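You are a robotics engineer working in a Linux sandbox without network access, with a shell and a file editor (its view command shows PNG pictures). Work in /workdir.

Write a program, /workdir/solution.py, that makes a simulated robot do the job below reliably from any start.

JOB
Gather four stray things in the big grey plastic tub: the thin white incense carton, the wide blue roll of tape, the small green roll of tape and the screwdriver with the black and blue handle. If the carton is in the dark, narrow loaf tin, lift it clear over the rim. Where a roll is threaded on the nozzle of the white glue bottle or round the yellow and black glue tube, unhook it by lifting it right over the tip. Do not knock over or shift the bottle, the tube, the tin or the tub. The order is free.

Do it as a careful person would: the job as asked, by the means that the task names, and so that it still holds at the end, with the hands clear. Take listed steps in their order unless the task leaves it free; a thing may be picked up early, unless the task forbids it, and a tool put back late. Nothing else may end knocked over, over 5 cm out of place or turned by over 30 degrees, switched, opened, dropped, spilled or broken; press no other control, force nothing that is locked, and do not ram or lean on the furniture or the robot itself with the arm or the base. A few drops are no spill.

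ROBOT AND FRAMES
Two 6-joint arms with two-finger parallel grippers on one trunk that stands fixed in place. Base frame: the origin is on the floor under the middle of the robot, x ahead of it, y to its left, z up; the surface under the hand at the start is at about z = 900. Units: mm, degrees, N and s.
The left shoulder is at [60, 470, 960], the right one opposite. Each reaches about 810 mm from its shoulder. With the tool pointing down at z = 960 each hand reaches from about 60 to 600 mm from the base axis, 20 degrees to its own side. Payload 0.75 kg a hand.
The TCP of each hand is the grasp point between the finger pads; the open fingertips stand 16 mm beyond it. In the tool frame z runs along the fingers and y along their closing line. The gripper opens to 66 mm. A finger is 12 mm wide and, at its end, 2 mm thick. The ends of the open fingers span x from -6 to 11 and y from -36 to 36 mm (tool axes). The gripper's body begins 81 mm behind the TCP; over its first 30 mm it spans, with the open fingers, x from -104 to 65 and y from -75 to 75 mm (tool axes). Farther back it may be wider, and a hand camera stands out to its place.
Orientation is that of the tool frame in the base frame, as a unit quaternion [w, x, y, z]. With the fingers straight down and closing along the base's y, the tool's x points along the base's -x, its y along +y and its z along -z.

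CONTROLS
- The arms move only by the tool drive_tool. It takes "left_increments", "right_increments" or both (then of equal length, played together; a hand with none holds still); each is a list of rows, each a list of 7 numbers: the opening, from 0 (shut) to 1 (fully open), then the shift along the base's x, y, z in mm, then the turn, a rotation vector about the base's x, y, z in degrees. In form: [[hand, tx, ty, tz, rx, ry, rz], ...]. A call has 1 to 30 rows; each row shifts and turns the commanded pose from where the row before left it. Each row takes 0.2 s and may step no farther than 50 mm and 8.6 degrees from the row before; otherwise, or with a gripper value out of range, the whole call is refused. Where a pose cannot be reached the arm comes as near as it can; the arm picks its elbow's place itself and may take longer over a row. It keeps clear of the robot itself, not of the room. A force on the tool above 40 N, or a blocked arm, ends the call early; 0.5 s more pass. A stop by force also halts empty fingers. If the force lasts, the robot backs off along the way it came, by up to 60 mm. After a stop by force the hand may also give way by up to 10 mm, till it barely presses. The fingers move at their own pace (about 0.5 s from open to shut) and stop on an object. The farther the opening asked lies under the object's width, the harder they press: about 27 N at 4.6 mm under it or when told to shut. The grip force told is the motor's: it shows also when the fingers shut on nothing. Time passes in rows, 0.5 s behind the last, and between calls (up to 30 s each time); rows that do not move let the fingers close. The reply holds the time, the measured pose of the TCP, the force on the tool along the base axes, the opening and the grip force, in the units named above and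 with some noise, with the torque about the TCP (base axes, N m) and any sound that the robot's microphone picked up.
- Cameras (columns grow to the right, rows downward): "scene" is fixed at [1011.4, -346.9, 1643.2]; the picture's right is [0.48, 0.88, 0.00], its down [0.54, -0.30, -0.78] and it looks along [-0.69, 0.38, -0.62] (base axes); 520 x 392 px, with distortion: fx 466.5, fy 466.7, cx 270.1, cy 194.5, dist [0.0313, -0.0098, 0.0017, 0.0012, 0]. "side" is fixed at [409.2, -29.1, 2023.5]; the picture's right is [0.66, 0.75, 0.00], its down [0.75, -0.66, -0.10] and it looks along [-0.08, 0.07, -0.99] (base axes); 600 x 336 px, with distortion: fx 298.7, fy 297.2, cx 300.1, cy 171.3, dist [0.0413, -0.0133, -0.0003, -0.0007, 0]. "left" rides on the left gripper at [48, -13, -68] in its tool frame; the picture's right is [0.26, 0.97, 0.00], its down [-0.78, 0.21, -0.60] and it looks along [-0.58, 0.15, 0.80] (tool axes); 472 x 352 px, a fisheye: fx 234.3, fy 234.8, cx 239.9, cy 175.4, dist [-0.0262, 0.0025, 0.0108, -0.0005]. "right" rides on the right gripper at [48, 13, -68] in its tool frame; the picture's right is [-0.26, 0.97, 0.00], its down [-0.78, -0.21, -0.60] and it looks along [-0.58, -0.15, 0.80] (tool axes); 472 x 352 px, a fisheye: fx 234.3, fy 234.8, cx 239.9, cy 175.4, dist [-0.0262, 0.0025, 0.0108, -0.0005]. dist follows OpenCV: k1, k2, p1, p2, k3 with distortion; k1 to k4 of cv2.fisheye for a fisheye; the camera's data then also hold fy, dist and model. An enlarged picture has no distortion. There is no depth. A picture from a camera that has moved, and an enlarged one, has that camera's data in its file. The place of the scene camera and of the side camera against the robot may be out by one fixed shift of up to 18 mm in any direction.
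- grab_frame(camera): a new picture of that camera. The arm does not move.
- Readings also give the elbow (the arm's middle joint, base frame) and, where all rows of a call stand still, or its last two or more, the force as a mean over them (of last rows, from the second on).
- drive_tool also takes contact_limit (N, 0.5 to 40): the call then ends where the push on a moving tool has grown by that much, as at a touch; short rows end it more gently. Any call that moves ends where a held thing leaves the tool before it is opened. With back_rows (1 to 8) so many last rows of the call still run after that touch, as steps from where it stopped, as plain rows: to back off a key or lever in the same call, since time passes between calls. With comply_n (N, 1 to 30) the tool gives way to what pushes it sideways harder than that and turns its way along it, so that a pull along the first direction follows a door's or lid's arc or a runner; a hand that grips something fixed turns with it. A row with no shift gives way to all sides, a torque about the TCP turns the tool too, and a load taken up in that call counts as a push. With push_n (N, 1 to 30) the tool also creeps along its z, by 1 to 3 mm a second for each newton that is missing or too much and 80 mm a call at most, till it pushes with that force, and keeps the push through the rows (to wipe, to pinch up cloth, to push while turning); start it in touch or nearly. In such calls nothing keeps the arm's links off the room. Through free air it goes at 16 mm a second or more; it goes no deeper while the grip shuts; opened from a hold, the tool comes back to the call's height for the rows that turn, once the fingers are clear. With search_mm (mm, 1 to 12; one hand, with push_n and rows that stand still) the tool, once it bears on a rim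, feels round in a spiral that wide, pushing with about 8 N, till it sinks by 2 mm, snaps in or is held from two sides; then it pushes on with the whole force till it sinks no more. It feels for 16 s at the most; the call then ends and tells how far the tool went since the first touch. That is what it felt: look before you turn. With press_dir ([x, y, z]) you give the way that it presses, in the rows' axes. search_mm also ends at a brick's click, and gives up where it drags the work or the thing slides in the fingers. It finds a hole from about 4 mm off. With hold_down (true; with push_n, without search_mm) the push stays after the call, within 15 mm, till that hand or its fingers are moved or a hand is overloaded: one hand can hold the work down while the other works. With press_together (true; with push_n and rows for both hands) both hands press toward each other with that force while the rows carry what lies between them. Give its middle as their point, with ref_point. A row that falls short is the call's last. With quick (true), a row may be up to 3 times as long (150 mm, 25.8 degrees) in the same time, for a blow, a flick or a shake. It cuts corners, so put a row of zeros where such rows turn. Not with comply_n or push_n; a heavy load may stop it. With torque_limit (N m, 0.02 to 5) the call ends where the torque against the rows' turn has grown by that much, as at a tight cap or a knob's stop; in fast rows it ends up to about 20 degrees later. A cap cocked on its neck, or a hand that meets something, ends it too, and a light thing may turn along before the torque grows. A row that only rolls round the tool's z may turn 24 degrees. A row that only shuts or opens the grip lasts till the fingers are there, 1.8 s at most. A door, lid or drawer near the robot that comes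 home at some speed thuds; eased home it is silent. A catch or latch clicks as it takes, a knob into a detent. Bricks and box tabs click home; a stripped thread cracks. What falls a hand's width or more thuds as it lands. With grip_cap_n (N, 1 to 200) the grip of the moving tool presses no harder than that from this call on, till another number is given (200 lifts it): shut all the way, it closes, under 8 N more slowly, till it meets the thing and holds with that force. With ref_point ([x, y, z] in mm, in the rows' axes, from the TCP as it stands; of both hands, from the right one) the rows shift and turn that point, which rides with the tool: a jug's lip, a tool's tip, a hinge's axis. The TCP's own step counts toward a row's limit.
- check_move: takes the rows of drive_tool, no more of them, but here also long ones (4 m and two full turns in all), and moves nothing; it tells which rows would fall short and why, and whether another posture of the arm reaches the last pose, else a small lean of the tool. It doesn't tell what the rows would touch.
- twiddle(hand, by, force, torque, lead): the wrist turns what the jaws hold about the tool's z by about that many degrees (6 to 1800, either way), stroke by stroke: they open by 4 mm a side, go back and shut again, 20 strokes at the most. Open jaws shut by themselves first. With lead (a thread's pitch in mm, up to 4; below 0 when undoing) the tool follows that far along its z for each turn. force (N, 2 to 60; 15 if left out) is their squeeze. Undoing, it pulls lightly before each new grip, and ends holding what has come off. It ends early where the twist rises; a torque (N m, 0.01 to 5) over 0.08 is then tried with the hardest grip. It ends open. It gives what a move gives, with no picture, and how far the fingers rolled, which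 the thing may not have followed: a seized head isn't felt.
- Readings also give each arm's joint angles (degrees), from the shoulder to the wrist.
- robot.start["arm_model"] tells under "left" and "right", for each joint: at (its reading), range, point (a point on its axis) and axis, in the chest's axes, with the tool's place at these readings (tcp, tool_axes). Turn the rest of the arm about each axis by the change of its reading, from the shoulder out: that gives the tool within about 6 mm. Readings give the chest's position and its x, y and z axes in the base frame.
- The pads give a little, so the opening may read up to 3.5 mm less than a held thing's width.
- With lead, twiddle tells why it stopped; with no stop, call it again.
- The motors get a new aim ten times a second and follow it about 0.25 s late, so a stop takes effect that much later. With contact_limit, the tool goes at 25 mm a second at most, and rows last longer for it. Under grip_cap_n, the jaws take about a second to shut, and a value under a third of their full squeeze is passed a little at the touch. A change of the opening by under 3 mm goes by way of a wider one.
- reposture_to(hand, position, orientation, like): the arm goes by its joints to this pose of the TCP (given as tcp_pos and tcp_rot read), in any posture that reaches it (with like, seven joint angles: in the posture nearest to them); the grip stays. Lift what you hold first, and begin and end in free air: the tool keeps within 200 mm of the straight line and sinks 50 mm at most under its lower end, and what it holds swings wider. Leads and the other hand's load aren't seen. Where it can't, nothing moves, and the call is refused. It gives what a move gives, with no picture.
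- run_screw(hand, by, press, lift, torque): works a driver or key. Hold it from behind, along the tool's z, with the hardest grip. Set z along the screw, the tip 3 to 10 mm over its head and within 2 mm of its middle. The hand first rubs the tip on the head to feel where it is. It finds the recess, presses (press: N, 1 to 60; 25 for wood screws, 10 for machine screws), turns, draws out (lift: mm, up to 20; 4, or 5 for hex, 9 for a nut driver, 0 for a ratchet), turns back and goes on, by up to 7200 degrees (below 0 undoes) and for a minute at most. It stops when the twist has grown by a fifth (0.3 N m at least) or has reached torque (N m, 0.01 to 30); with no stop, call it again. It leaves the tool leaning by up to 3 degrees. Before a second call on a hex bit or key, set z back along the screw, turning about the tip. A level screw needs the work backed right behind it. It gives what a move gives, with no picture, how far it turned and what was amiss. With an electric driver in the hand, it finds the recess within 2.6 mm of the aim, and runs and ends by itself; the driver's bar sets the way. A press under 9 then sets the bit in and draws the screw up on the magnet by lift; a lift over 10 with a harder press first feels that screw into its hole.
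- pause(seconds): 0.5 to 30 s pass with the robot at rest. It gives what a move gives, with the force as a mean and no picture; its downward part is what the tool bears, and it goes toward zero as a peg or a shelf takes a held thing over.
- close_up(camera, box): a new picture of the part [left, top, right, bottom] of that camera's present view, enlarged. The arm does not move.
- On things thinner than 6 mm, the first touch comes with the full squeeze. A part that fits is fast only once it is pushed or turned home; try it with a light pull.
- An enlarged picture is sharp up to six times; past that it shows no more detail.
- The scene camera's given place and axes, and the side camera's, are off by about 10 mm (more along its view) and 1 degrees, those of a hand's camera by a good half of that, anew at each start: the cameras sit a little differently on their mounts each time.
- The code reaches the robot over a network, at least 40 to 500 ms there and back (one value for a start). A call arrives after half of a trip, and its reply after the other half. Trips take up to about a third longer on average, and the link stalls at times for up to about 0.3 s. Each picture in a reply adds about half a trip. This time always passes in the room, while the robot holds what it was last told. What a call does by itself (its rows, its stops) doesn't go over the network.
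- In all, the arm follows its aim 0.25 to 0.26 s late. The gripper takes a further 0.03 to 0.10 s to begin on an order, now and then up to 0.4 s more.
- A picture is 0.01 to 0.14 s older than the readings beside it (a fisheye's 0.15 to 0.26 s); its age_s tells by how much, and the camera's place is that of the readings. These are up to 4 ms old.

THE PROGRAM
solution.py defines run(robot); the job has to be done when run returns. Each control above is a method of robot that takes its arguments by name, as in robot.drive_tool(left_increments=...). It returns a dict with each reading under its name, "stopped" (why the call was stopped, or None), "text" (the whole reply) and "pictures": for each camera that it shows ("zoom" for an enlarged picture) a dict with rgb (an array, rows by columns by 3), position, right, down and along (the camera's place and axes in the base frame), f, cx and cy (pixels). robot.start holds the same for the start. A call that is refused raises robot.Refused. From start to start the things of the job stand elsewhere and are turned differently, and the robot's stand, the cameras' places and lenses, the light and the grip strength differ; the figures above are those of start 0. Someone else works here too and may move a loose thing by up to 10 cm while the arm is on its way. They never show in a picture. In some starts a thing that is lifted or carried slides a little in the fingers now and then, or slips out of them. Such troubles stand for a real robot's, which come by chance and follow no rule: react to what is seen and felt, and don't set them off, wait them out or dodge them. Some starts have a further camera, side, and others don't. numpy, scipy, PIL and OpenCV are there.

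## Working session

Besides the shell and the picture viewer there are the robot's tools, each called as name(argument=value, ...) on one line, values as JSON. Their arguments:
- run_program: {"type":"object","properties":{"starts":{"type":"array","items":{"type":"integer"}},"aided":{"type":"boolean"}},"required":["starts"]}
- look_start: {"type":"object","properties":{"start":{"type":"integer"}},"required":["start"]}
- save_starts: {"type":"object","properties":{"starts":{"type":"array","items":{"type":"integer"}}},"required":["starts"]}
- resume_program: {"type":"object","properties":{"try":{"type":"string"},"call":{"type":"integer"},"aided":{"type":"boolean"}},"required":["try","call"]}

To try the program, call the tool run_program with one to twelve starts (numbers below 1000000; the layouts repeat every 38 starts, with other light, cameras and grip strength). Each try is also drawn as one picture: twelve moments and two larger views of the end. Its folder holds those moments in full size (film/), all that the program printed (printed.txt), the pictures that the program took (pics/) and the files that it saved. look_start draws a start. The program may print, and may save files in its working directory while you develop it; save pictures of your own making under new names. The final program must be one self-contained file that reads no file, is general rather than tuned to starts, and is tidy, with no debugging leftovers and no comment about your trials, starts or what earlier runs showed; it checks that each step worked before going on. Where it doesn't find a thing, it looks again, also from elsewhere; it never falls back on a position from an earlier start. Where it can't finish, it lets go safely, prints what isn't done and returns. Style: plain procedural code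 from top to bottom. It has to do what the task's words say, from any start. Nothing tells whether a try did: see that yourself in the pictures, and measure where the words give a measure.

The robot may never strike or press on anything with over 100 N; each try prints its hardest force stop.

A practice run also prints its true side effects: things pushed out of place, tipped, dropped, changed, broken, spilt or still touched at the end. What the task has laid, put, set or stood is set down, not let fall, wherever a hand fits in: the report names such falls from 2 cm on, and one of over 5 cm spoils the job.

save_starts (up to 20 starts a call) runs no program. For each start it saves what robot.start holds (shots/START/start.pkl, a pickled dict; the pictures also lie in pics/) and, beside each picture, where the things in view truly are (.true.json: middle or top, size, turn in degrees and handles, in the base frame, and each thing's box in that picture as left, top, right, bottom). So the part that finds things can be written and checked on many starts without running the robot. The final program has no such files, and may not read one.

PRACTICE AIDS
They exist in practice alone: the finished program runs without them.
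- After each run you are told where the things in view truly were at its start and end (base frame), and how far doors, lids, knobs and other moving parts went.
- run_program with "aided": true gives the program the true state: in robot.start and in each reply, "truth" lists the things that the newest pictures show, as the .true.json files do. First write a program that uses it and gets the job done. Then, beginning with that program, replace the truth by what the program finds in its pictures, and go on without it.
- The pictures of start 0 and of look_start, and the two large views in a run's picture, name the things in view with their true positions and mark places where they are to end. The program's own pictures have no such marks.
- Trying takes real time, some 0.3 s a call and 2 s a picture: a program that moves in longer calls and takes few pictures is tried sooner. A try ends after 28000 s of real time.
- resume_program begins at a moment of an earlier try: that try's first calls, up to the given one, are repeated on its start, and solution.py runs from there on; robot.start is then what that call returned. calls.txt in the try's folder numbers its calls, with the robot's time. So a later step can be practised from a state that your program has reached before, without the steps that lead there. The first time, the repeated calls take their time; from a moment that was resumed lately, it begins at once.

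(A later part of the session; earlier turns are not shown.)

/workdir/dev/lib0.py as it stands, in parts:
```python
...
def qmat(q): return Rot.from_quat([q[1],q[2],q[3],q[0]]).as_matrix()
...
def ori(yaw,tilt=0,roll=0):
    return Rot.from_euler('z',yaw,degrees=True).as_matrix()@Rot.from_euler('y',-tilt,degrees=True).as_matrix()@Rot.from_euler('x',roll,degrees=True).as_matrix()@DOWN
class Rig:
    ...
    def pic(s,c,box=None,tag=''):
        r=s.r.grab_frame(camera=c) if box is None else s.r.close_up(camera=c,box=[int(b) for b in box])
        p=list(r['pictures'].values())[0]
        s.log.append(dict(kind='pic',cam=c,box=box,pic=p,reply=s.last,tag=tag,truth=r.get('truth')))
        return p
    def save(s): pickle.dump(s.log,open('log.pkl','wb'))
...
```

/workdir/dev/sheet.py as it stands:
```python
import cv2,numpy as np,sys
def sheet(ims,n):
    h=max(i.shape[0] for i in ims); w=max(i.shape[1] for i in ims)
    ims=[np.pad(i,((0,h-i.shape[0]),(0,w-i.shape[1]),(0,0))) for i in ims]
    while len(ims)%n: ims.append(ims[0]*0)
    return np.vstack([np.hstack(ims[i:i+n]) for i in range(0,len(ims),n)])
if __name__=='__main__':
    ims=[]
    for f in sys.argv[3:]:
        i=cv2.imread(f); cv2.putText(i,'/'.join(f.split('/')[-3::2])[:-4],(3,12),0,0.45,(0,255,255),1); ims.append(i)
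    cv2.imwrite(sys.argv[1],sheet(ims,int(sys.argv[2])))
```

```bash
cd /workdir; ls runs/004_start0; head -50 runs/004_start0/printed.txt; python3 dev/sheet.py view/a.png 4 $(ls runs/004_start0/pics/*zoom.png | head -18)
```

```text
calls.txt
film
film.png
log.pkl
pics
printed.txt
solution.py
t=2.0 r cmd [ 400. -130. 1130.] err [-1.3  1.   1.4] rot [ 0.57 -0.23 -0.11] F [-7.9, -6.9, -6.0] w 66.0 0.1 q [45.0, 39.3, 0.0, 14.6, 0.4, 125.5, 45.3] 
t=3.6 r cmd [ 400. -130. 1130.] err [0.2 1.2 1.8] rot [ 0.92 -0.46 -0.11] F [-6.9, -6.4, -6.0] w 66.0 0.0 q [44.9, 39.3, 0.0, 14.5, 0.4, 125.3, 45.3] 
t=6.3 r cmd [ 400. -130. 1130.] err [0.4 1.1 1.4] rot [ 0.92 -0.46 -0.23] F [-2.8, -2.5, -2.2] w 66.0 0.0 q [44.9, 39.1, 0.0, 15.1, 0.4, 124.9, 45.3] 
t=10.9 r cmd [ 400. -130. 1130.] err [0.6 0.9 0.8] rot [ 0.92 -0.46 -0.23] F [-2.7, -3.5, -2.5] w 66.0 0.1 q [44.9, 39.1, 0.0, 15.0, 0.5, 124.9, 45.3] 
t=11.7 r cmd [ 401. -130. 1130.] err [-0.3  0.9  0.8] rot [ 0.92 -0.46 -0.23] F [-5.9, -4.7, -4.5] w 66.0 0.0 q [44.9, 39.3, 0.0, 14.8, 0.5, 125.1, 45.3] 
t=12.5 r cmd [ 402. -130. 1130.] err [-0.7  0.9  0.7] rot [ 0.92 -0.46 -0.23] F [-5.2, -3.5, -2.5] w 66.0 0.0 q [44.8, 39.8, 0.0, 13.8, 0.5, 125.6, 45.2] 
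t=13.4 r cmd [ 403. -130. 1130.] err [-0.9  0.4  0.8] rot [ 0.92 -0.46 -0.23] F [-2.0, -0.1, 0.7] w 66.0 0.1 q [44.7, 40.5, 0.0, 12.3, 0.5, 126.3, 45.1] 
t=14.2 r cmd [ 405. -130. 1130.] err [-2.4 -0.2  0. ] rot [ 0.8  -0.34 -0.23] F [-0.7, 0.5, 1.0] w 66.0 0.1 q [44.6, 40.9, 0.0, 11.8, 0.5, 126.6, 45.0] 
t=15.1 r cmd [ 407. -130. 1130.] err [-3.4 -1.1 -2.2] rot [ 0.34  0.   -0.11] F [-1.2, -0.2, 1.7] w 66.0 0.0 q [44.5, 41.3, 0.0, 11.4, 0.5, 127.0, 44.8] 
t=16.1 r cmd [ 412. -130. 1130.] err [-7.9 -1.7 -2.2] rot [ 0.34 -0.11 -0.11] F [-1.9, -0.3, 1.8] w 66.0 0.0 q [44.4, 41.2, 0.0, 11.8, 0.3, 126.8, 44.6] 
t=16.9 r cmd [ 411. -130. 1130.] err [-6.7 -1.8 -2.3] rot [ 0.34 -0.11 -0.11] F [-3.4, -2.4, -0.6] w 66.0 0.0 q [44.4, 40.6, 0.0, 12.9, 0.3, 126.2, 44.6] 
t=17.8 r cmd [ 410. -130. 1130.] err [ -3.1   0.5 -17.9] rot [-0.8   1.15 -0.23] F [17.0, 17.1, 9.5] w 66.0 0.0 q [44.4, 38.4, 0.0, 20.8, 0.3, 122.2, 44.7] 
t=18.6 r cmd [ 409. -130. 1130.] err [ -2.3   0.4 -18.1] rot [-0.8   1.15 -0.23] F [13.8, 13.1, 6.3] w 66.0 0.1 q [44.4, 38.2, 0.0, 21.2, 0.3, 122.0, 44.7] 
t=19.5 r cmd [ 407. -130. 1130.] err [ -1.9  -0.4 -17.1] rot [-0.69  1.15 -0.11] F [20.7, 19.0, 13.3] w 66.0 0.0 q [44.4, 37.0, 0.0, 23.2, 0.3, 121.1, 44.7] 
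t=20.3 r cmd [ 405. -130. 1130.] err [ -2.3  -0.7 -16.8] rot [-0.69  1.15 -0.11] F [22.3, 20.3, 14.5] w 66.0 0.0 q [44.6, 35.6, 0.0, 25.9, 0.3, 119.8, 44.8] 
t=21.1 r cmd [ 400. -130. 1130.] err [ -1.8  -0.2 -17.7] rot [-0.69  1.03 -0.11] F [22.7, 22.1, 15.4] w 66.0 0.1 q [45.0, 33.7, 0.0, 29.4, 0.3, 118.1, 45.3] 
t=22.0 r cmd [ 400. -129. 1130.] err [ -2.2  -1.1 -17.7] rot [-0.69  1.03 -0.11] F [-1.2, -1.5, -8.4] w 66.0 0.1 q [45.1, 33.6, 0.0, 29.6, 0.3, 118.1, 45.3] 
t=22.8 r cmd [ 400. -128. 1130.] err [-4.4 -2.  -8.2] rot [ 0.11  0.23 -0.11] F [-10.0, -11.6, -12.7] w 66.0 0.1 q [45.3, 33.5, 0.0, 27.7, 0.3, 118.9, 45.5] 
t=23.6 r cmd [ 400. -127. 1130.] err [-4.6 -2.8 -6.7] rot [ 0.23  0.11 -0.11] F [-11.7, -12.5, -12.8] w 66.0 0.0 q [45.3, 33.5, 0.0, 27.4, 0.3, 119.1, 45.5] 
t=24.5 r cmd [ 400. -125. 1130.] err [-6.5 -3.9 -0.8] rot [ 0.69 -0.34 -0.11] F [-17.0, -18.6, -15.5] w 66.0 0.1 q [45.5, 33.7, 0.0, 25.8, 0.3, 119.7, 45.7] 
t=25.3 r cmd [ 400. -123. 1130.] err [-6.  -4.3 -0.1] rot [ 0.69 -0.34 -0.11] F [-16.8, -17.7, -14.9] w 66.0 0.0 q [45.7, 35.0, 0.0, 23.3, 0.3, 121.0, 45.9] 
t=26.1 r cmd [ 400. -118. 1130.] err [-6.1 -4.9 -0.8] rot [ 0.57 -0.34 -0.11] F [-10.5, -11.6, -9.3] w 66.0 0.1 q [46.0, 38.0, 0.0, 17.7, 0.3, 123.7, 46.2] 
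t=27.0 r cmd [ 400. -119. 1130.] err [-6.5 -3.5 -0.8] rot [ 0.57 -0.34 -0.11] F [-9.6, -10.9, -8.5] w 66.0 0.0 q [46.1, 38.0, 0.0, 17.6, 0.3, 123.7, 46.3] 
t=27.8 r cmd [ 400. -120. 1130.] err [ -3.8   0.5 -16.5] rot [-0.69  0.92 -0.11] F [16.7, 16.5, 11.2] w 66.0 0.0 q [46.1, 38.4, 0.0, 20.5, 0.3, 122.3, 46.3] 
t=28.6 r cmd [ 400. -121. 1130.] err [ -3.7   1.5 -18. ] rot [-0.92  1.15 -0.11] F [17.8, 18.8, 11.5] w 66.0 0.0 q [46.1, 38.2, 0.0, 21.1, 0.3, 122.0, 46.3] 
t=29.5 r cmd [ 400. -123. 1130.] err [ -4.6   2.2 -17.2] rot [-0.8   1.03 -0.11] F [19.8, 21.2, 12.8] w 66.0 0.0 q [46.1, 37.0, 0.0, 23.3, 0.3, 121.0, 46.2] 
t=30.3 r cmd [ 400. -125. 1130.] err [ -4.6   1.9 -17.3] rot [-0.8   1.03 -0.11] F [21.5, 22.3, 15.1] w 66.0 0.1 q [45.9, 36.0, 0.0, 25.2, 0.3, 120.2, 46.1] 
t=31.3 r cmd [ 400. -130. 1130.] err [ -4.4   1.4 -16.5] rot [-0.8   1.03 -0.11] F [21.7, 23.5, 15.3] w 66.0 0.1 q [45.4, 33.7, 0.0, 29.2, 0.3, 118.4, 45.6] 
t=32.2 r cmd [ 400. -130. 1131.] err [ -5.    0.5 -13.9] rot [-0.46  0.69 -0.11] F [-5.7, -6.4, -9.8] w 66.0 0.1 q [45.4, 33.3, 0.0, 29.2, 0.3, 118.3, 45.6] 
t=33.0 r cmd [ 400. -130. 1132.] err [ -5.8   0.  -10.7] rot [-0.11  0.46 -0.11] F [-9.8, -8.7, -11.2] w 66.0 0.1 q [45.4, 33.3, 0.0, 28.3, 0.3, 118.8, 45.6] 
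t=33.8 r cmd [ 400. -130. 1133.] err [-6.6 -1.1 -7.3] rot [ 0.11  0.11 -0.11] F [-13.4, -12.8, -13.8] w 66.0 0.0 q [45.4, 33.2, 0.0, 27.4, 0.3, 119.4, 45.6] 
t=34.7 r cmd [ 400. -130. 1135.] err [-8.1 -2.6 -0.3] rot [ 0.69 -0.46 -0.11] F [-17.7, -17.3, -15.8] w 66.0 0.1 q [45.4, 33.2, 0.0, 25.5, 0.3, 120.6, 45.6] 
t=35.5 r cmd [ 400. -130. 1137.] err [-8.  -2.4 -0.8] rot [ 0.69 -0.46 -0.11] F [-17.5, -16.4, -15.7] w 66.0 0.1 q [45.4, 34.1, 0.0, 23.5, 0.3, 121.6, 45.6] 
t=36.3 r cmd [ 400. -130. 1142.] err [-7.8 -2.4 -1.2] rot [ 0.8  -0.46 -0.11] F [-11.3, -11.5, -9.0] w 66.0 0.0 q [45.4, 36.7, 0.0, 17.5, 0.2, 124.9, 45.6] 
t=37.2 r cmd [ 400. -130. 1141.] err [-7.5 -2.2 -0.1] rot [ 0.8  -0.57 -0.11] F [-10.0, -10.5, -8.8] w 66.0 0.0 q [45.4, 36.8, 0.0, 17.3, 0.2, 124.9, 45.6] 
t=38.0 r cmd [ 400. -130. 1140.] err [-6.1 -0.8 -7.7] rot [ 0.    0.23 -0.11] F [8.4, 8.4, 6.2] w 66.0 0.2 q [45.4, 37.1, 0.0, 18.7, 0.2, 124.4, 45.6] 
t=38.8 r cmd [ 400. -130. 1139.] err [-5.4 -0.2 -9.9] rot [-0.34  0.46 -0.11] F [11.0, 11.7, 8.3] w 66.0 0.1 q [45.4, 37.1, 0.0, 19.5, 0.2, 124.0, 45.6] 
t=39.8 r cmd [ 400. -130. 1137.] err [ -3.7   1.6 -17.5] rot [-0.8   1.15 -0.23] F [18.5, 19.0, 12.8] w 66.0 0.1 q [45.4, 36.5, 0.0, 22.8, 0.3, 122.1, 45.6] 
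t=40.6 r cmd [ 400. -130. 1135.] err [ -3.4   1.6 -17.4] rot [-0.8   1.03 -0.23] F [20.2, 21.2, 15.1] w 66.0 0.0 q [45.3, 35.7, 0.0, 24.7, 0.3, 120.9, 45.6] 
t=41.4 r cmd [ 400. -130. 1130.] err [ -3.6   1.8 -16.7] rot [-0.8   1.03 -0.23] F [21.9, 22.3, 14.6] w 66.0 0.1 q [45.3, 34.2, 0.0, 28.4, 0.3, 118.8, 45.6] 
descend
t=42.5 r cmd [ 400. -130. 1120.] err [ -4.    1.  -17.1] rot [-0.8   1.15 -0.23] F [23.5, 23.0, 15.8] w 66.0 0.1 q [45.3, 31.5, 0.0, 35.3, 0.3, 114.5, 45.6] 
t=43.5 r cmd [ 400. -130. 1110.] err [ -4.1   0.9 -16.8] rot [-0.69  1.15 -0.23] F [21.3, 23.0, 13.7] w 66.0 0.0 q [45.3, 29.9, 0.0, 40.1, 0.3, 111.3, 45.6] 
t=44.5 r cmd [ 400. -130. 1100.] err [ -4.1   0.6 -16.3] rot [-0.69  1.15 -0.23] F [21.3, 22.3, 12.3] w 66.0 0.0 q [45.3, 28.7, 0.0, 44.1, 0.3, 108.5, 45.6] 
t=45.6 r cmd [ 400. -130. 1090.] err [ -4.9  -0.2 -15.7] rot [-0.69  1.03 -0.23] F [21.4, 20.7, 12.2] w 66.0 0.1 q [45.3, 27.5, 0.0, 48.0, 0.3, 105.8, 45.6] 
t=46.6 r cmd [ 400. -130. 1100.] err [ -6.   -1.3 -15.1] rot [-0.34  0.69 -0.23] F [-4.9, -5.4, -11.1] w 66.0 0.0 q [45.3, 27.4, 0.0, 46.0, 0.3, 107.4, 45.6] 
t=47.7 r cmd [ 400. -130. 1110.] err [-7.9 -3.1 -2.8] rot [ 0.57 -0.34 -0.23] F [-17.3, -17.4, -14.8] w 66.0 0.0 q [45.3, 27.3, 0.0, 41.7, 0.3, 110.4, 45.5] 
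t=48.7 r cmd [ 400. -130. 1120.] err [-7.8 -2.8 -1.1] rot [ 0.69 -0.46 -0.11] F [-19.6, -19.8, -16.1] w 66.0 0.0 q [45.3, 29.2, 0.0, 36.1, 0.3, 114.0, 45.5] 
t=49.9 r cmd [ 400. -130. 1130.] err [-7.9 -2.8 -1.1] rot [ 0.69 -0.46 -0.11] F [-18.5, -18.6, -17.6] w 66.0 0.0 q [45.3, 31.5, 0.0, 29.8, 0.2, 117.9, 45.5] 
t=51.8 r cmd [ 400. -130. 1130.] err [-5.8 -3.3 -3.1] rot [-0.28 -0.64  0.29] F [9.8, 8.7, 10.3] w 66.0 0.1 q [45.4, 32.3, 0.0, 28.7, -0.6, 118.6, 73.8] 
```

View /workdir/view/a.png

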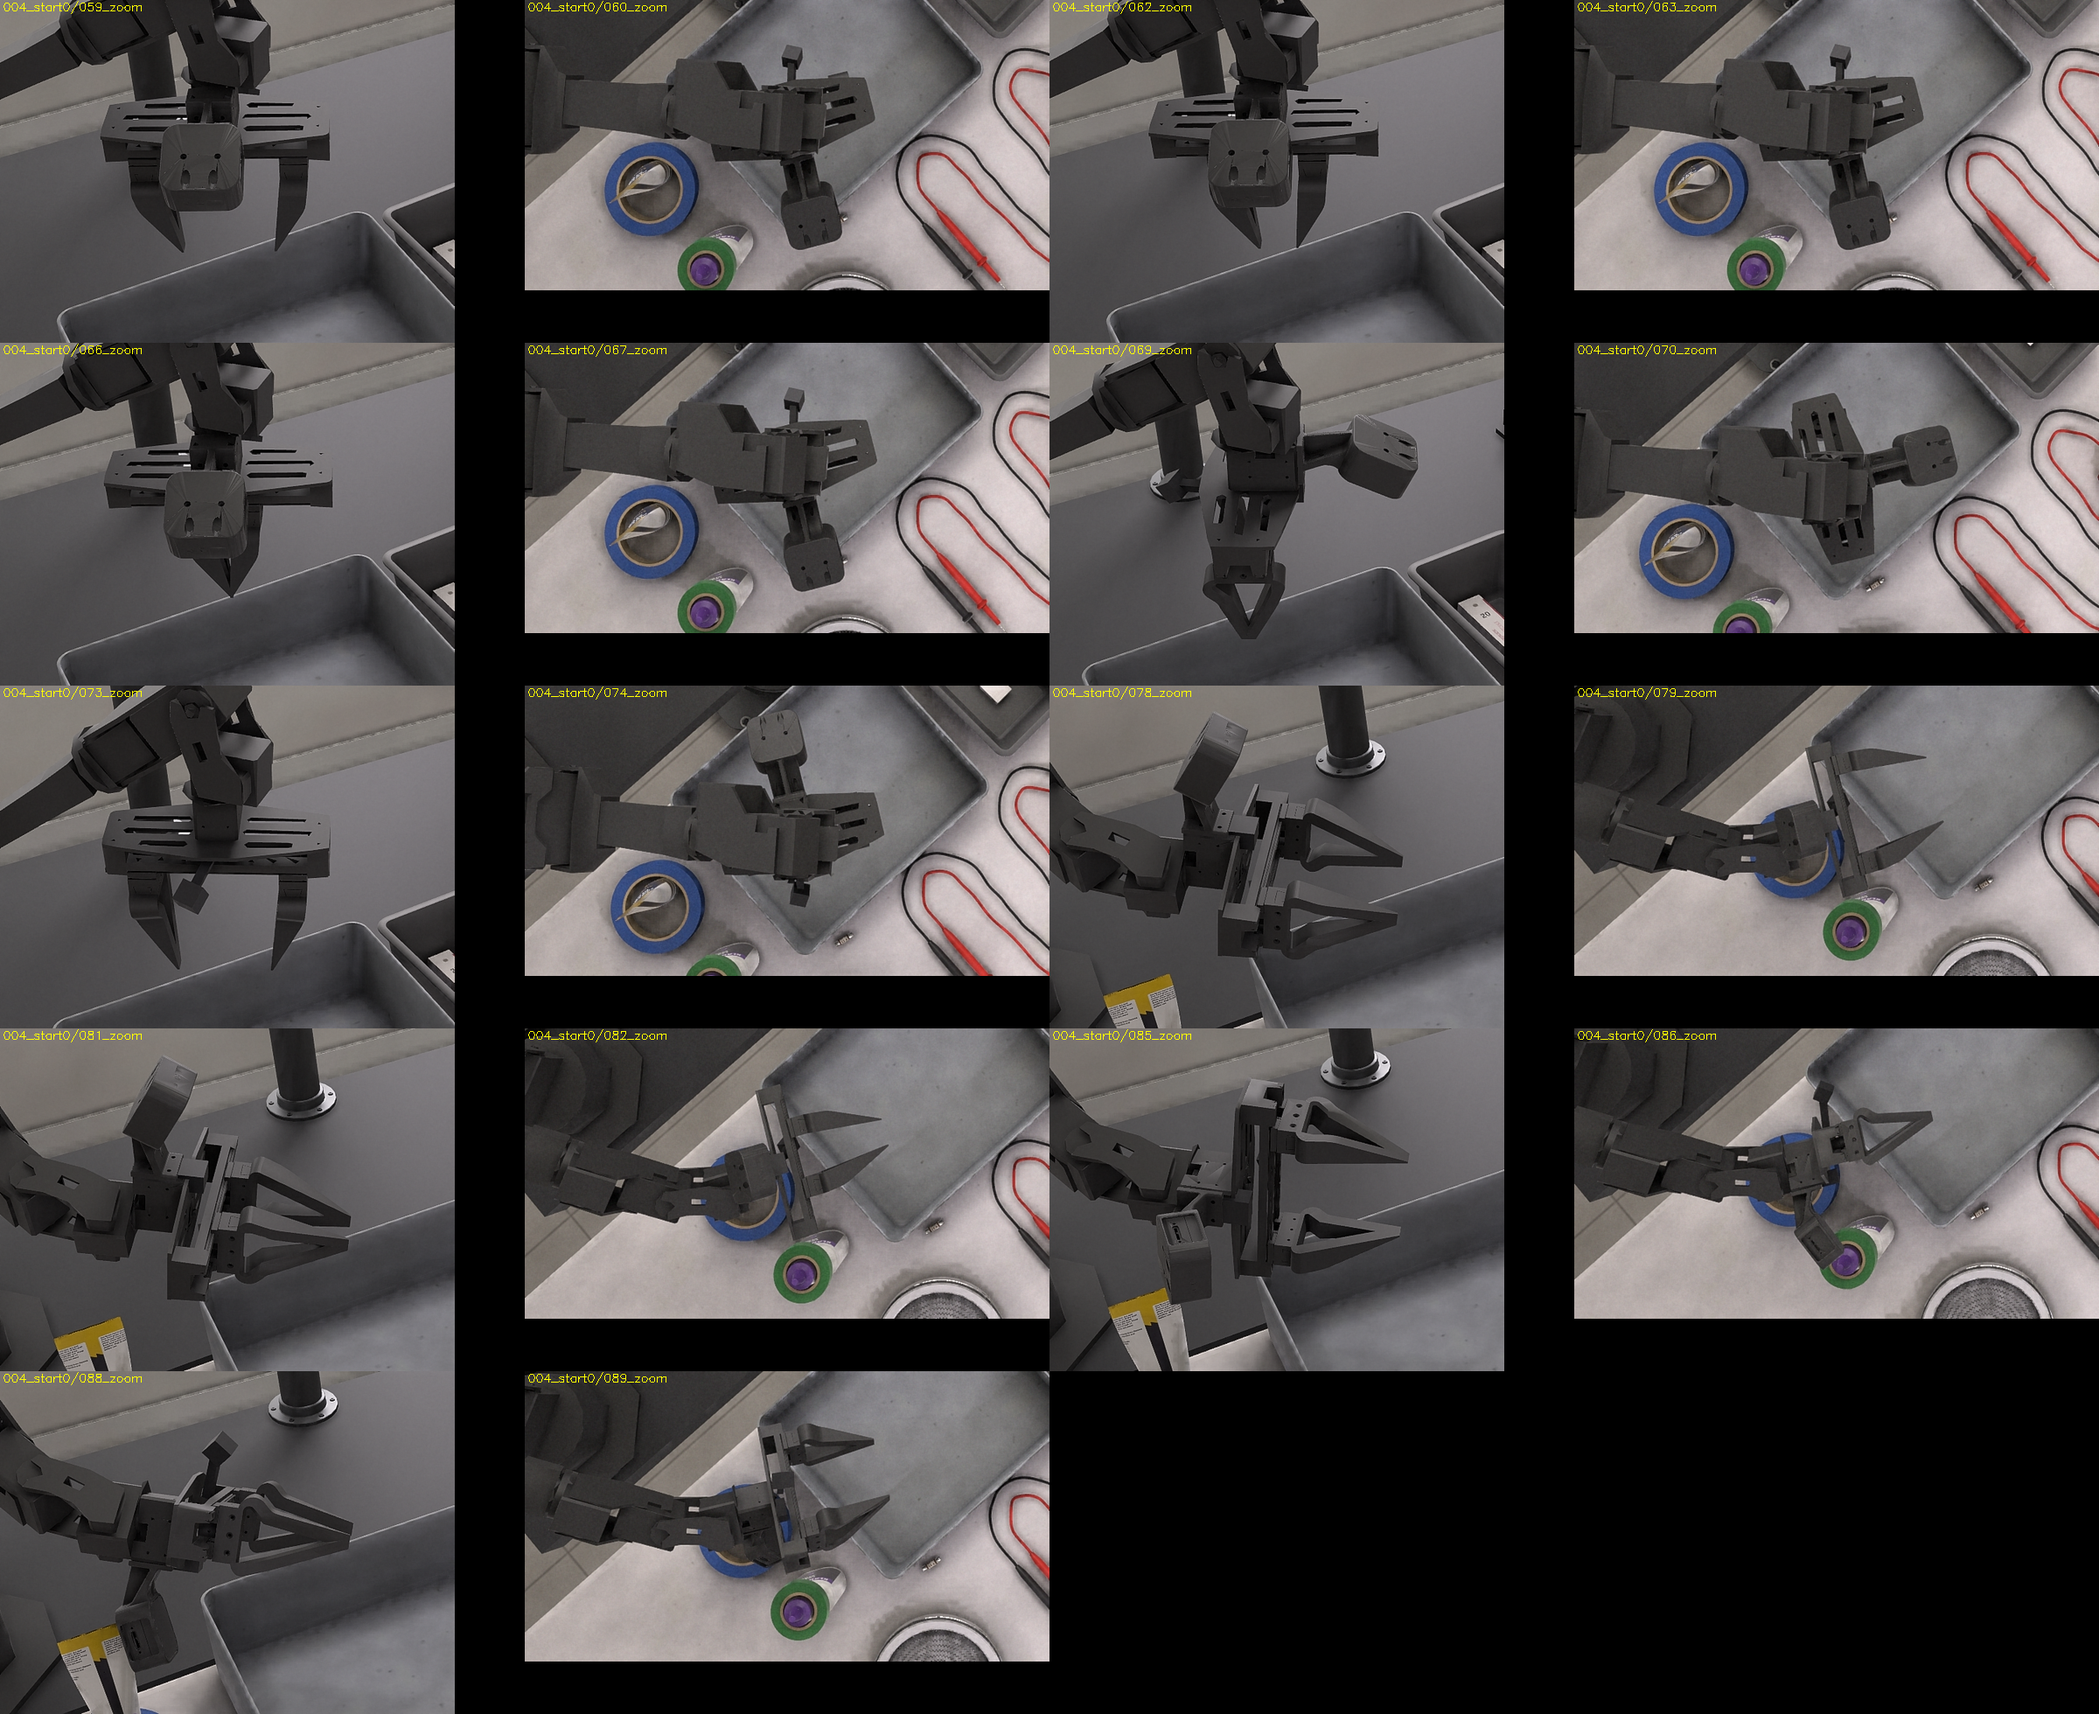

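```bash
cd /workdir; cat > dev/kin0.py <<'EOF'
SIDE={'left':1,'right':-1}
L1,L2,L3,BEND=305.85,300.0,199.74,np.radians(11.227)
def rx(a): c,s=np.cos(a),np.sin(a); return np.array([[1,0,0],[0,c,-s],[0,s,c]])
def ry(a): c,s=np.cos(a),np.sin(a); return np.array([[c,0,s],[0,1,0],[-s,0,c]])
def rz(a): c,s=np.cos(a),np.sin(a); return np.array([[c,-s,0],[s,c,0],[0,0,1]])
def fk(h,q):
    m=-SIDE[h]; q=np.radians(q); S=np.array([60,470*SIDE[h],960.])
    A=rz(m*q[0]); E=S+A@ry(q[1]+BEND)@[0,0,L1]; F=A@ry(q[1]+q[2]); W=E+F@[0,0,L2]
    R=F@rz(m*q[3])@ry(q[4])@rz(m*q[5])
    return W+R[:,2]*L3,R
def ik(h,p,R):
    m=-SIDE[h]; W=p-R[:,2]*L3-[60,470*SIDE[h],960.]
    a=np.arctan2(W[1],W[0]); d=np.linalg.norm(W); r=np.hypot(W[0],W[1])
    e=np.arccos(np.clip((d*d-L1*L1-L2*L2)/(2*L1*L2),-1,1))
    u=np.arctan2(r,W[2])-np.arctan2(L2*np.sin(e),L1+L2*np.cos(e))
    M=(rz(a)@ry(u+e)).T@R
    return np.degrees([m*a,u-BEND,e+BEND,m*np.arctan2(M[1,2],M[0,2]),np.arccos(M[2,2]),m*np.arctan2(M[2,1],-M[2,0])])
def q6(r,h): return np.array(r[h+'_joint angles'])[[0,1,3,4,5,6]]
EOF
cat dev/lib0.py dev/kin0.py > dev/l0.py; cd dev; python3 - <<'EOF'
from l0 import *
L=pickle.load(open('../runs/004_start0/log.pkl','rb'))
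for h in SIDE:
    r=L[0]['reply']; p,R=fk(h,q6(r,h)); print(p-r[h+'_tcp_pos'],Rot.from_matrix(R@qmat(r[h+'_tcp_rot']).T).as_rotvec(degrees=True))
for e in L:
    if e['kind'] in('go','pause'):
        h=e['h'];r=e['reply']; q=q6(r,h); p,R=fk(h,q)
        print(r['time'],p-r[h+'_tcp_pos'],Rot.from_matrix(R@qmat(r[h+'_tcp_rot']).T).as_rotvec(degrees=True),q,ik(h,np.array(r[h+'_tcp_pos']),qmat(r[h+'_tcp_rot']))-q,q-ik(h,e['p'],e['R']))
for e in L:
    if e['kind']=='go' and 14<e['reply']['time']<19: print([l for l in e['reply']['text'].split('\n') if not l.startswith(('left_','right_','chest'))])
EOF
```

```text
[-0.24  0.   -0.14] [0.   0.16 0.  ]
[-0.08  0.24  0.02] [ 0.03 -0.09  0.1 ]
2.0 [ 0.32 -0.38  0.07] [0.08 0.04 0.05] [ 45.   39.3  14.6   0.4 125.5  45.3] [ 0.09  0.3  -0.57 -0.1   0.31  0.08] [ 0.   -1.91  3.37  0.4  -2.06  0.3 ]
3.6 [-0.07 -0.65  0.1 ] [-0.05  0.05 -0.05] [ 44.9  39.3  14.5   0.4 125.3  45.3] [ 0.05  0.54 -1.05 -0.    0.43  0.  ] [-0.1  -1.91  3.27  0.4  -2.26  0.3 ]
6.3 [ 0.12 -0.15 -0.37] [-0.05  0.05  0.06] [ 44.9  39.1  15.1   0.4 124.9  45.3] [ 0.02  0.08 -0.24 -0.01  0.09  0.08] [-0.1  -2.11  3.87  0.4  -2.66  0.3 ]
10.9 [-0.25  0.28  0.66] [0.08 0.04 0.12] [ 44.9  39.1  15.    0.5 124.9  45.3] [-0.01 -0.75  1.62 -0.11 -0.85  0.04] [-0.1  -2.11  3.77  0.5  -2.66  0.3 ]
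11.7 [-0.36  0.26 -0.17] [-0.06  0.18  0.12] [ 44.9  39.3  14.8   0.5 125.1  45.3] [-0.02 -0.83  1.59 -0.11 -0.93  0.03] [-0.02 -1.95  3.57  0.5  -2.42  0.38]
12.5 [-0.26 -0.24 -0.02] [-0.07  0.18  0.12] [ 44.8  39.8  13.8   0.5 125.6  45.2] [ 0.03 -0.64  1.27 -0.1  -0.8   0.09] [-0.03 -1.5   2.57  0.5  -1.88  0.37]
13.4 [-0.34 -0.22  0.32] [0.   0.1  0.13] [ 44.7  40.5  12.3   0.5 126.3  45.1] [ 0.02 -0.51  1.1  -0.1  -0.66  0.09] [-0.05 -0.84  1.07  0.5  -1.14  0.35]
14.2 [-0.02 -0.01 -0.16] [-0.03  0.13  0.13] [ 44.6  40.9  11.8   0.5 126.6  45. ] [ 0.03 -1.2   2.35 -0.1  -1.27  0.09] [ 0.02 -0.52  0.57  0.5  -0.76  0.42]
15.1 [-0.49  0.22  0.34] [0.15 0.07 0.12] [ 44.5  41.3  11.4   0.5 127.   44.8] [ 0.    0.13 -0.17 -0.19  0.1   0.  ] [ 0.08 -0.2   0.17  0.5  -0.27  0.38]
16.1 [ 0.19  0.02 -0.49] [-0.03  0.14  0.1 ] [ 44.4  41.2  11.8   0.3 126.8  44.6] [ 0.04 -1.13  2.13 -0.1  -1.13  0.08] [ 0.39 -0.5   0.57  0.3  -0.27  0.59]
16.9 [-0.05  0.09  0.04] [0.04 0.07 0.09] [ 44.4  40.6  12.9   0.3 126.2  44.6] [ 0.02 -0.53  1.05 -0.1  -0.55  0.05] [ 0.31 -1.06  1.67  0.3  -0.91  0.51]
17.8 [-0.42  0.04 -0.05] [0.   0.03 0.09] [ 44.4  38.4  20.8   0.3 122.2  44.7] [-0.03  0.22 -0.44 -0.03  0.19  0.04] [ 0.23 -3.22  9.57  0.3  -4.95  0.53]
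18.6 [-0.33  0.03  0.06] [0.   0.03 0.08] [ 44.4  38.2  21.2   0.3 122.   44.7] [-0.02  0.1  -0.17 -0.03  0.05  0.05] [ 0.15 -3.38  9.97  0.3  -5.19  0.45]
19.5 [ 0.   -0.4   0.26] [-0.04 -0.04 -0.03] [ 44.4  37.   23.2   0.3 121.1  44.7] [ 0.01  0.1  -0.12  0.06  0.03  0.01] [-0.02 -4.5  11.97  0.3  -6.17  0.28]
20.3 [-0.02 -0.1  -0.48] [-0.04 -0.04  0.06] [ 44.6  35.6  25.9   0.3 119.8  44.8] [-0.02  0.22 -0.52  0.07  0.29  0.08] [ 0.02 -5.82 14.67  0.3  -7.56  0.22]
21.1 [ 0.1  -0.2   0.28] [ 0.02  0.   -0.05] [ 45.   33.7  29.4   0.3 118.1  45.3] [ 0.03 -0.01  0.08 -0.02 -0.05 -0.02] [ 0.   -7.51 18.17  0.3  -9.46  0.3 ]
22.0 [-0.44 -0.05  0.2 ] [-0.05  0.07  0.05] [ 45.1  33.6  29.6   0.3 118.1  45.3] [-0.02 -0.02  0.08 -0.02 -0.15  0.02] [ 0.02 -7.65 18.37  0.3  -9.42  0.22]
22.8 [-0.18  0.25  0.29] [-0.    0.03  0.06] [ 45.3  33.5  27.7   0.3 118.9  45.5] [-0.03 -0.16  0.35 -0.02 -0.21  0.02] [ 0.13 -7.8  16.47  0.3  -8.58  0.33]
23.6 [-0.27 -0.25  0.16] [-0.04  0.07  0.06] [ 45.3  33.5  27.4   0.3 119.1  45.5] [ 0.01 -0.01  0.05 -0.02 -0.12  0.05] [ 0.05 -7.84 16.17  0.3  -8.34  0.25]
24.5 [ 0.37 -0.05 -0.11] [ 0.07 -0.03  0.07] [ 45.5  33.7  25.8   0.3 119.7  45.7] [ 0.05  0.05 -0.12 -0.03  0.14  0.1 ] [ 0.08 -7.72 14.57  0.3  -7.66  0.28]
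25.3 [-0.43  0.41 -0.39] [-0.01  0.04  0.07] [ 45.7  35.   23.3   0.3 121.   45.9] [-0.06  0.1  -0.28 -0.03  0.15 -0.  ] [ 0.12 -6.5  12.07  0.3  -6.27  0.32]
26.1 [-0.02 -0.1  -0.13] [0.03 0.11 0.08] [ 46.   38.   17.7   0.3 123.7  46.2] [ 0.05 -0.   -0.02 -0.12 -0.03  0.06] [ 0.01 -3.7   6.47  0.3  -3.37  0.21]
27.0 [-0.19  0.12  0.31] [0.1  0.04 0.08] [ 46.1  38.   17.6   0.3 123.7  46.3] [ 0.02  0.01  0.05 -0.12 -0.01  0.03] [ 0.19 -3.66  6.37  0.3  -3.41  0.39]
27.8 [-0.05  0.09 -0.12] [-0.    0.1   0.07] [ 46.1  38.4  20.5   0.3 122.3  46.3] [ 0.02 -0.2   0.34 -0.08 -0.22  0.05] [ 0.27 -3.22  9.27  0.3  -4.85  0.47]
28.6 [-0.13  0.12  0.41] [ 0.16 -0.06  0.07] [ 46.1  38.2  21.1   0.3 122.   46.3] [ 0.01  0.28 -0.44 -0.07  0.32  0.04] [ 0.35 -3.38  9.87  0.3  -5.19  0.55]
29.5 [-0.33  0.28 -0.1 ] [0.05 0.06 0.17] [ 46.1  37.   23.3   0.3 121.   46.2] [-0.02  0.04 -0.11 -0.08  0.05  0.1 ] [ 0.52 -4.5  12.07  0.3  -6.27  0.62]
30.3 [-0.26  0.24 -0.15] [-0.02  0.13  0.06] [ 45.9  36.   25.2   0.3 120.2  46.1] [-0.01 -0.19  0.31 -0.09 -0.23  0.01] [ 0.48 -5.42 13.97  0.3  -7.16  0.68]
31.3 [-0.26 -0.03  0.02] [0.06 0.07 0.05] [ 45.4  33.7  29.2   0.3 118.4  45.6] [ 0.02  0.1  -0.17 -0.1   0.07  0.03] [ 0.4  -7.51 17.97  0.3  -9.16  0.6 ]
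32.2 [-0.17  0.34 -0.25] [0.07 0.06 0.05] [ 45.4  33.3  29.2   0.3 118.3  45.6] [-0.    0.02 -0.09 -0.11  0.08  0.  ] [ 0.4  -7.84 17.97  0.3  -9.33  0.6 ]
33.0 [ 0.06  0.26 -0.3 ] [0.01 0.01 0.06] [ 45.4  33.3  28.3   0.3 118.8  45.6] [-0.01 -0.03 -0.01 -0.02  0.04  0.04] [ 0.4  -7.76 17.07  0.3  -8.91  0.6 ]
33.8 [-0.2   0.28  0.25] [0.07 0.07 0.06] [ 45.4  33.2  27.4   0.3 119.4  45.6] [ 0.   -0.12  0.27 -0.11 -0.15  0.01] [ 0.4  -7.79 16.17  0.3  -8.38  0.6 ]
34.7 [-0.51 -0.07 -0.15] [-0.01  0.15  0.07] [ 45.4  33.2  25.5   0.3 120.6  45.6] [ 0.01  0.07 -0.16 -0.12 -0.02  0.01] [ 0.4  -7.64 14.27  0.3  -7.33  0.6 ]
35.5 [-0.1   0.23 -0.14] [0.06 0.08 0.07] [ 45.4  34.1  23.5   0.3 121.6  45.6] [ 0.01 -0.03  0.03 -0.12 -0.01  0.02] [ 0.4  -6.59 12.27  0.3  -6.48  0.6 ]
36.3 [-0.15 -0.06 -0.08] [-0.05 -0.06  0.03] [ 45.4  36.7  17.5   0.2 124.9  45.6] [-0.04  0.34 -0.68  0.09  0.35  0.05] [ 0.4  -3.63  6.27  0.2  -3.55  0.6 ]
37.2 [-0.17  0.02 -0.15] [ 0.03 -0.01  0.03] [ 45.4  36.8  17.3   0.2 124.9  45.6] [-0.01  0.47 -0.96 -0.01  0.51  0.01] [ 0.4  -3.6   6.07  0.2  -3.47  0.6 ]
38.0 [-0.17  0.04 -0.06] [-0.03  0.03  0.03] [ 45.4  37.1  18.7   0.2 124.4  45.6] [-0.02 -0.01  0.01 -0.   -0.04  0.01] [ 0.4  -3.37  7.47  0.2  -3.9   0.6 ]
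38.8 [-0.21  0.11 -0.33] [0.03 0.08 0.03] [ 45.4  37.1  19.5   0.2 124.   45.6] [ 0.01  0.19 -0.45 -0.1   0.22 -0.02] [ 0.4  -3.45  8.27  0.2  -4.23  0.6 ]
39.8 [-0.33  0.36 -0.28] [-0.02  0.02  0.19] [ 45.4  36.5  22.8   0.3 122.1  45.6] [-0.06  0.05 -0.15  0.    0.08  0.13] [ 0.4  -4.19 11.57  0.3  -5.98  0.6 ]
40.6 [ 0.2   0.03 -0.23] [0.06 0.07 0.08] [ 45.3  35.7  24.7   0.3 120.9  45.6] [ 0.05 -0.03  0.01 -0.1   0.02  0.08] [ 0.3  -5.14 13.47  0.3  -7.03  0.6 ]
41.4 [ 0.11 -0.44 -0.27] [-0.01  0.14  0.07] [ 45.3  34.2  28.4   0.3 118.8  45.6] [ 0.08  0.01 -0.07 -0.1  -0.04  0.11] [ 0.3  -7.01 17.17  0.3  -8.76  0.6 ]
42.5 [ 0.06 -0.05  0.27] [ 0.07 -0.04  0.05] [ 45.3  31.5  35.3   0.3 114.5  45.6] [ 0.02  0.06 -0.04 -0.02  0.06  0.06] [ 0.3  -2.93  8.85  0.3  -4.62  0.6 ]
43.5 [ 0.01 -0.07  0.1 ] [-0.04 -0.03  0.04] [ 45.3  29.9  40.1   0.3 111.3  45.6] [-0.02 -0.01  0.03  0.06 -0.03  0.04] [ 0.3  -1.88  6.73  0.3  -3.55  0.6 ]
44.5 [-0.14  0.11 -0.13] [-0.04 -0.03  0.02] [ 45.3  28.7  44.1   0.3 108.5  45.6] [-0.04  0.01 -0.05  0.05  0.03 -0.  ] [ 0.3  -1.32  5.58  0.3  -2.96  0.6 ]
45.6 [-0.12  0.14 -0.27] [-0.04  0.09  0.01] [ 45.3  27.5  48.    0.3 105.8  45.6] [-0.01 -0.08  0.07 -0.04 -0.08 -0.01] [ 0.3  -1.21  5.22  0.3  -2.71  0.6 ]
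46.6 [-0.15  0.08  0.03] [-0.02  0.08  0.02] [ 45.3  27.4  46.    0.3 107.4  45.6] [-0.   -0.07  0.12 -0.04 -0.12  0.  ] [ 0.3  -2.62  7.48  0.3  -4.06  0.6 ]
47.7 [-0.32 -0.23 -0.15] [0.05 0.12 0.14] [ 45.3  27.3  41.7   0.3 110.4  45.5] [ 0.04  0.1  -0.19 -0.13  0.04  0.13] [ 0.3  -4.48  8.33  0.3  -4.45  0.5 ]
48.7 [ 0.06 -0.09 -0.44] [0.   0.16 0.04] [ 45.3  29.2  36.1   0.3 114.   45.5] [ 0.06 -0.07  0.03 -0.13 -0.07  0.05] [ 0.3  -5.23  9.65  0.3  -5.12  0.5 ]
49.9 [ 0.49 -0.24  0.12] [0.01 0.02 0.01] [ 45.3  31.5  29.8   0.2 117.9  45.5] [ 0.07 -0.14  0.28 -0.02 -0.15  0.07] [ 0.3  -9.71 18.57  0.2  -9.66  0.5 ]
51.8 [ 0.22 -0.19  0.57] [ 0.2  -0.02  0.02] [ 45.4  32.3  28.7  -0.6 118.6  73.8] [ 0.09  0.11 -0.07 -0.14  0.11  0.04] [ 0.4  -8.91 17.47 -0.6  -8.96 -0.2 ]
53.8 [ 0.03 -0.08 -0.21] [-0.    0.06 -0.03] [ 45.5  32.4  28.1  -0.5 119.   74. ] [ 0.03  0.   -0.05 -0.05  0.   -0.03] [ 0.5  -8.81 16.87 -0.5  -8.56  0.  ]
55.8 [ 0.13 -0.11 -0.39] [-0.12  0.15  0.04] [ 45.5  32.5  29.2  -0.6 118.3  74. ] [ 0.03 -0.25  0.36 -0.03 -0.3   0.06] [ 0.5  -8.71 17.97 -0.6  -9.26  0.  ]
59.8 [-0.24 -0.52  0.42] [-0.04  0.05  0.03] [ 44.9  34.3  25.9   1.7 120.9 -15.2] [ 0.03  0.04  0.02 -0.01 -0.12  0.05] [-0.1  -6.91 14.67  1.7  -6.66  0.8 ]
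63.8 [ 0.59 -0.16  0.19] [-0.02 -0.05  0.03] [  44.9   38.    18.4    0.7  125.  -105.3] [ 0.04 -0.4   0.82  0.06 -0.39  0.1 ] [-0.1  -3.21  7.17  0.7  -2.56  0.7 ]
67.8 [-0.13  0.01  0.02] [-0.07 -0.    0.17] [ 44.9  36.3  24.6   1.6 121.5 -15.8] [-0.04 -0.08  0.14  0.07 -0.12  0.16] [-0.1  -4.91 13.37  1.6  -6.06  0.2 ]
71.3 [-0.14 -0.01 -0.12] [-0.06 -0.06  0.02] [  27.1  -12.4  123.   100.4   35.3 -109.6] [-0.01  0.02 -0.02  0.04  0.02  0.06] [-0.51  0.02  0.89 -1.44  1.68  1.06]
73.4 [-0.18  0.15 -0.65] [-0.03  0.03  0.  ] [  26.9  -12.4  123.1  100.4   35.5 -109.6] [-0.04 -0.03 -0.08 -0.1   0.03  0.13] [-0.71  0.02  0.99 -1.44  1.88  1.06]
77.4 [-0.27  0.19  0.61] [ 0.04 -0.08  0.08] [ 27.9 -13.1 124.1 103.9  32.9 -22.7] [-0.01  0.04  0.03  0.01 -0.07  0.02] [ 0.29 -0.68  1.99  2.06 -0.72 -2.04]
80.6 [ 0.19 -0.    0.35] [ 0.02 -0.05 -0.04] [ 28.3 -13.4 124.2 101.5  31.4  39.6] [-0.01  0.01  0.03 -0.06  0.05  0.04] [ 0.69 -0.98  2.09 -0.34 -2.22  0.26]
['time: 14.2', "right joints allow a turn about the tool's z of: [130.0, -220.0]"]
['time: 15.1', "right joints allow a turn about the tool's z of: [130.0, -220.0]"]
['time: 16.1', 'right hand out of reach, approached as far as the arm can: row 1 (row 1: joint 5 at its end (1 is at the shoulder); short by 5.0 mm and 0.0 degrees)', "right joints allow a turn about the tool's z of: [130.0, -220.0]"]
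['time: 16.9', "right joints allow a turn about the tool's z of: [130.0, -220.0]"]
['time: 17.8', "right joints allow a turn about the tool's z of: [130.0, -220.0]"]
['time: 18.6', "right joints allow a turn about the tool's z of: [130.0, -220.0]"]
```

```bash
cd /workdir; cat >> dev/kin0.py <<'EOF'
def goq(g,h,q,grip=None,still=0,deg=3.0,**kw):
    q0=ik(h,g.p[h],g.R[h]); q=np.array(q,float)
    if grip is not None: g.g[h]=grip
    n=int(max(1,np.ceil(np.abs(q-q0).max()/deg)))
    rows=[];p,R=g.p[h],g.R[h]
    for i in range(1,n+1):
        p2,R2=fk(h,q0+(q-q0)*i/n)
        rows.append([g.g[h],*map(float,p2-p),*map(float,Rot.from_matrix(R2@R.T).as_rotvec(degrees=True))]); p,R=p2,R2
    rows+=[[g.g[h],0,0,0,0,0,0]]*still
    for i in range(0,len(rows),30): g.last=g.r.drive_tool(**{h+'_increments':rows[i:i+30]},**kw)
    g.p[h],g.R[h]=p,R
    g.log.append(dict(kind='go',h=h,p=p,R=R,q=q,g=g.g[h],reply=g.last))
    print(f"t={g.last['time']:.1f}",h[0],q,q6(g.last,h)-q,g.last[h+'_force'],g.last['stopped'] or '', 'REACH' if 'out of reach' in g.last['text'] else '')
def okq(q): return 20<q[2]<150 and 15<q[4]<120 and -60<q[1]<62 and abs(q[5])<160 and abs(q[3])<120
EOF
cat dev/lib0.py dev/kin0.py > dev/l0.py; cat dev/l0.py - > solution.py <<'EOF'
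def run(robot):
    g=Rig(robot); h='right'
    q=ik(h,np.array([380,-140,1090.]),ori(30,20))
    goq(g,h,q-3); goq(g,h,q); g.pic(h,tag='j')
    for j in range(6):
        sgn=-1 if j in(1,2) else 1
        for d in [0.5,0.5,1,1,-0.5,-0.5,-0.5,-0.5,-0.5,-0.5,-1,-1,0.5,0.5,0.5,0.5]:
            q=q+np.eye(6)[j]*d*sgn; goq(g,h,q,still=1); g.pic(h,tag='j%d'%j)
        print()
    rng=np.random.default_rng(0)
    for h in ('right','left'):
        goq(g,h,ik(h,np.array([330,250*SIDE[h],1230.]),ori(-30*SIDE[h],25)),deg=2.5)
        n=0
        while n<36:
            p=rng.uniform([250,-30,1150],[560,420,1300]); p[1]*=SIDE[h]
            az=np.degrees(np.arctan2(p[1]-470*SIDE[h],p[0]-60))
            R=ori(az,rng.uniform(-5,40))@rz(np.radians(rng.uniform(-90,90)))
            q=ik(h,p,R)
            if not okq(q) or np.linalg.norm(p-g.p[h])>170: continue
            goq(g,h,q,still=1,deg=3); g.pic(h,tag='r'); n+=1
        goq(g,h,ik(h,np.array([250,470*SIDE[h],1200.]),ori(0,10)),deg=2.5)
    g.save()
EOF
```

```text
(no output)
```

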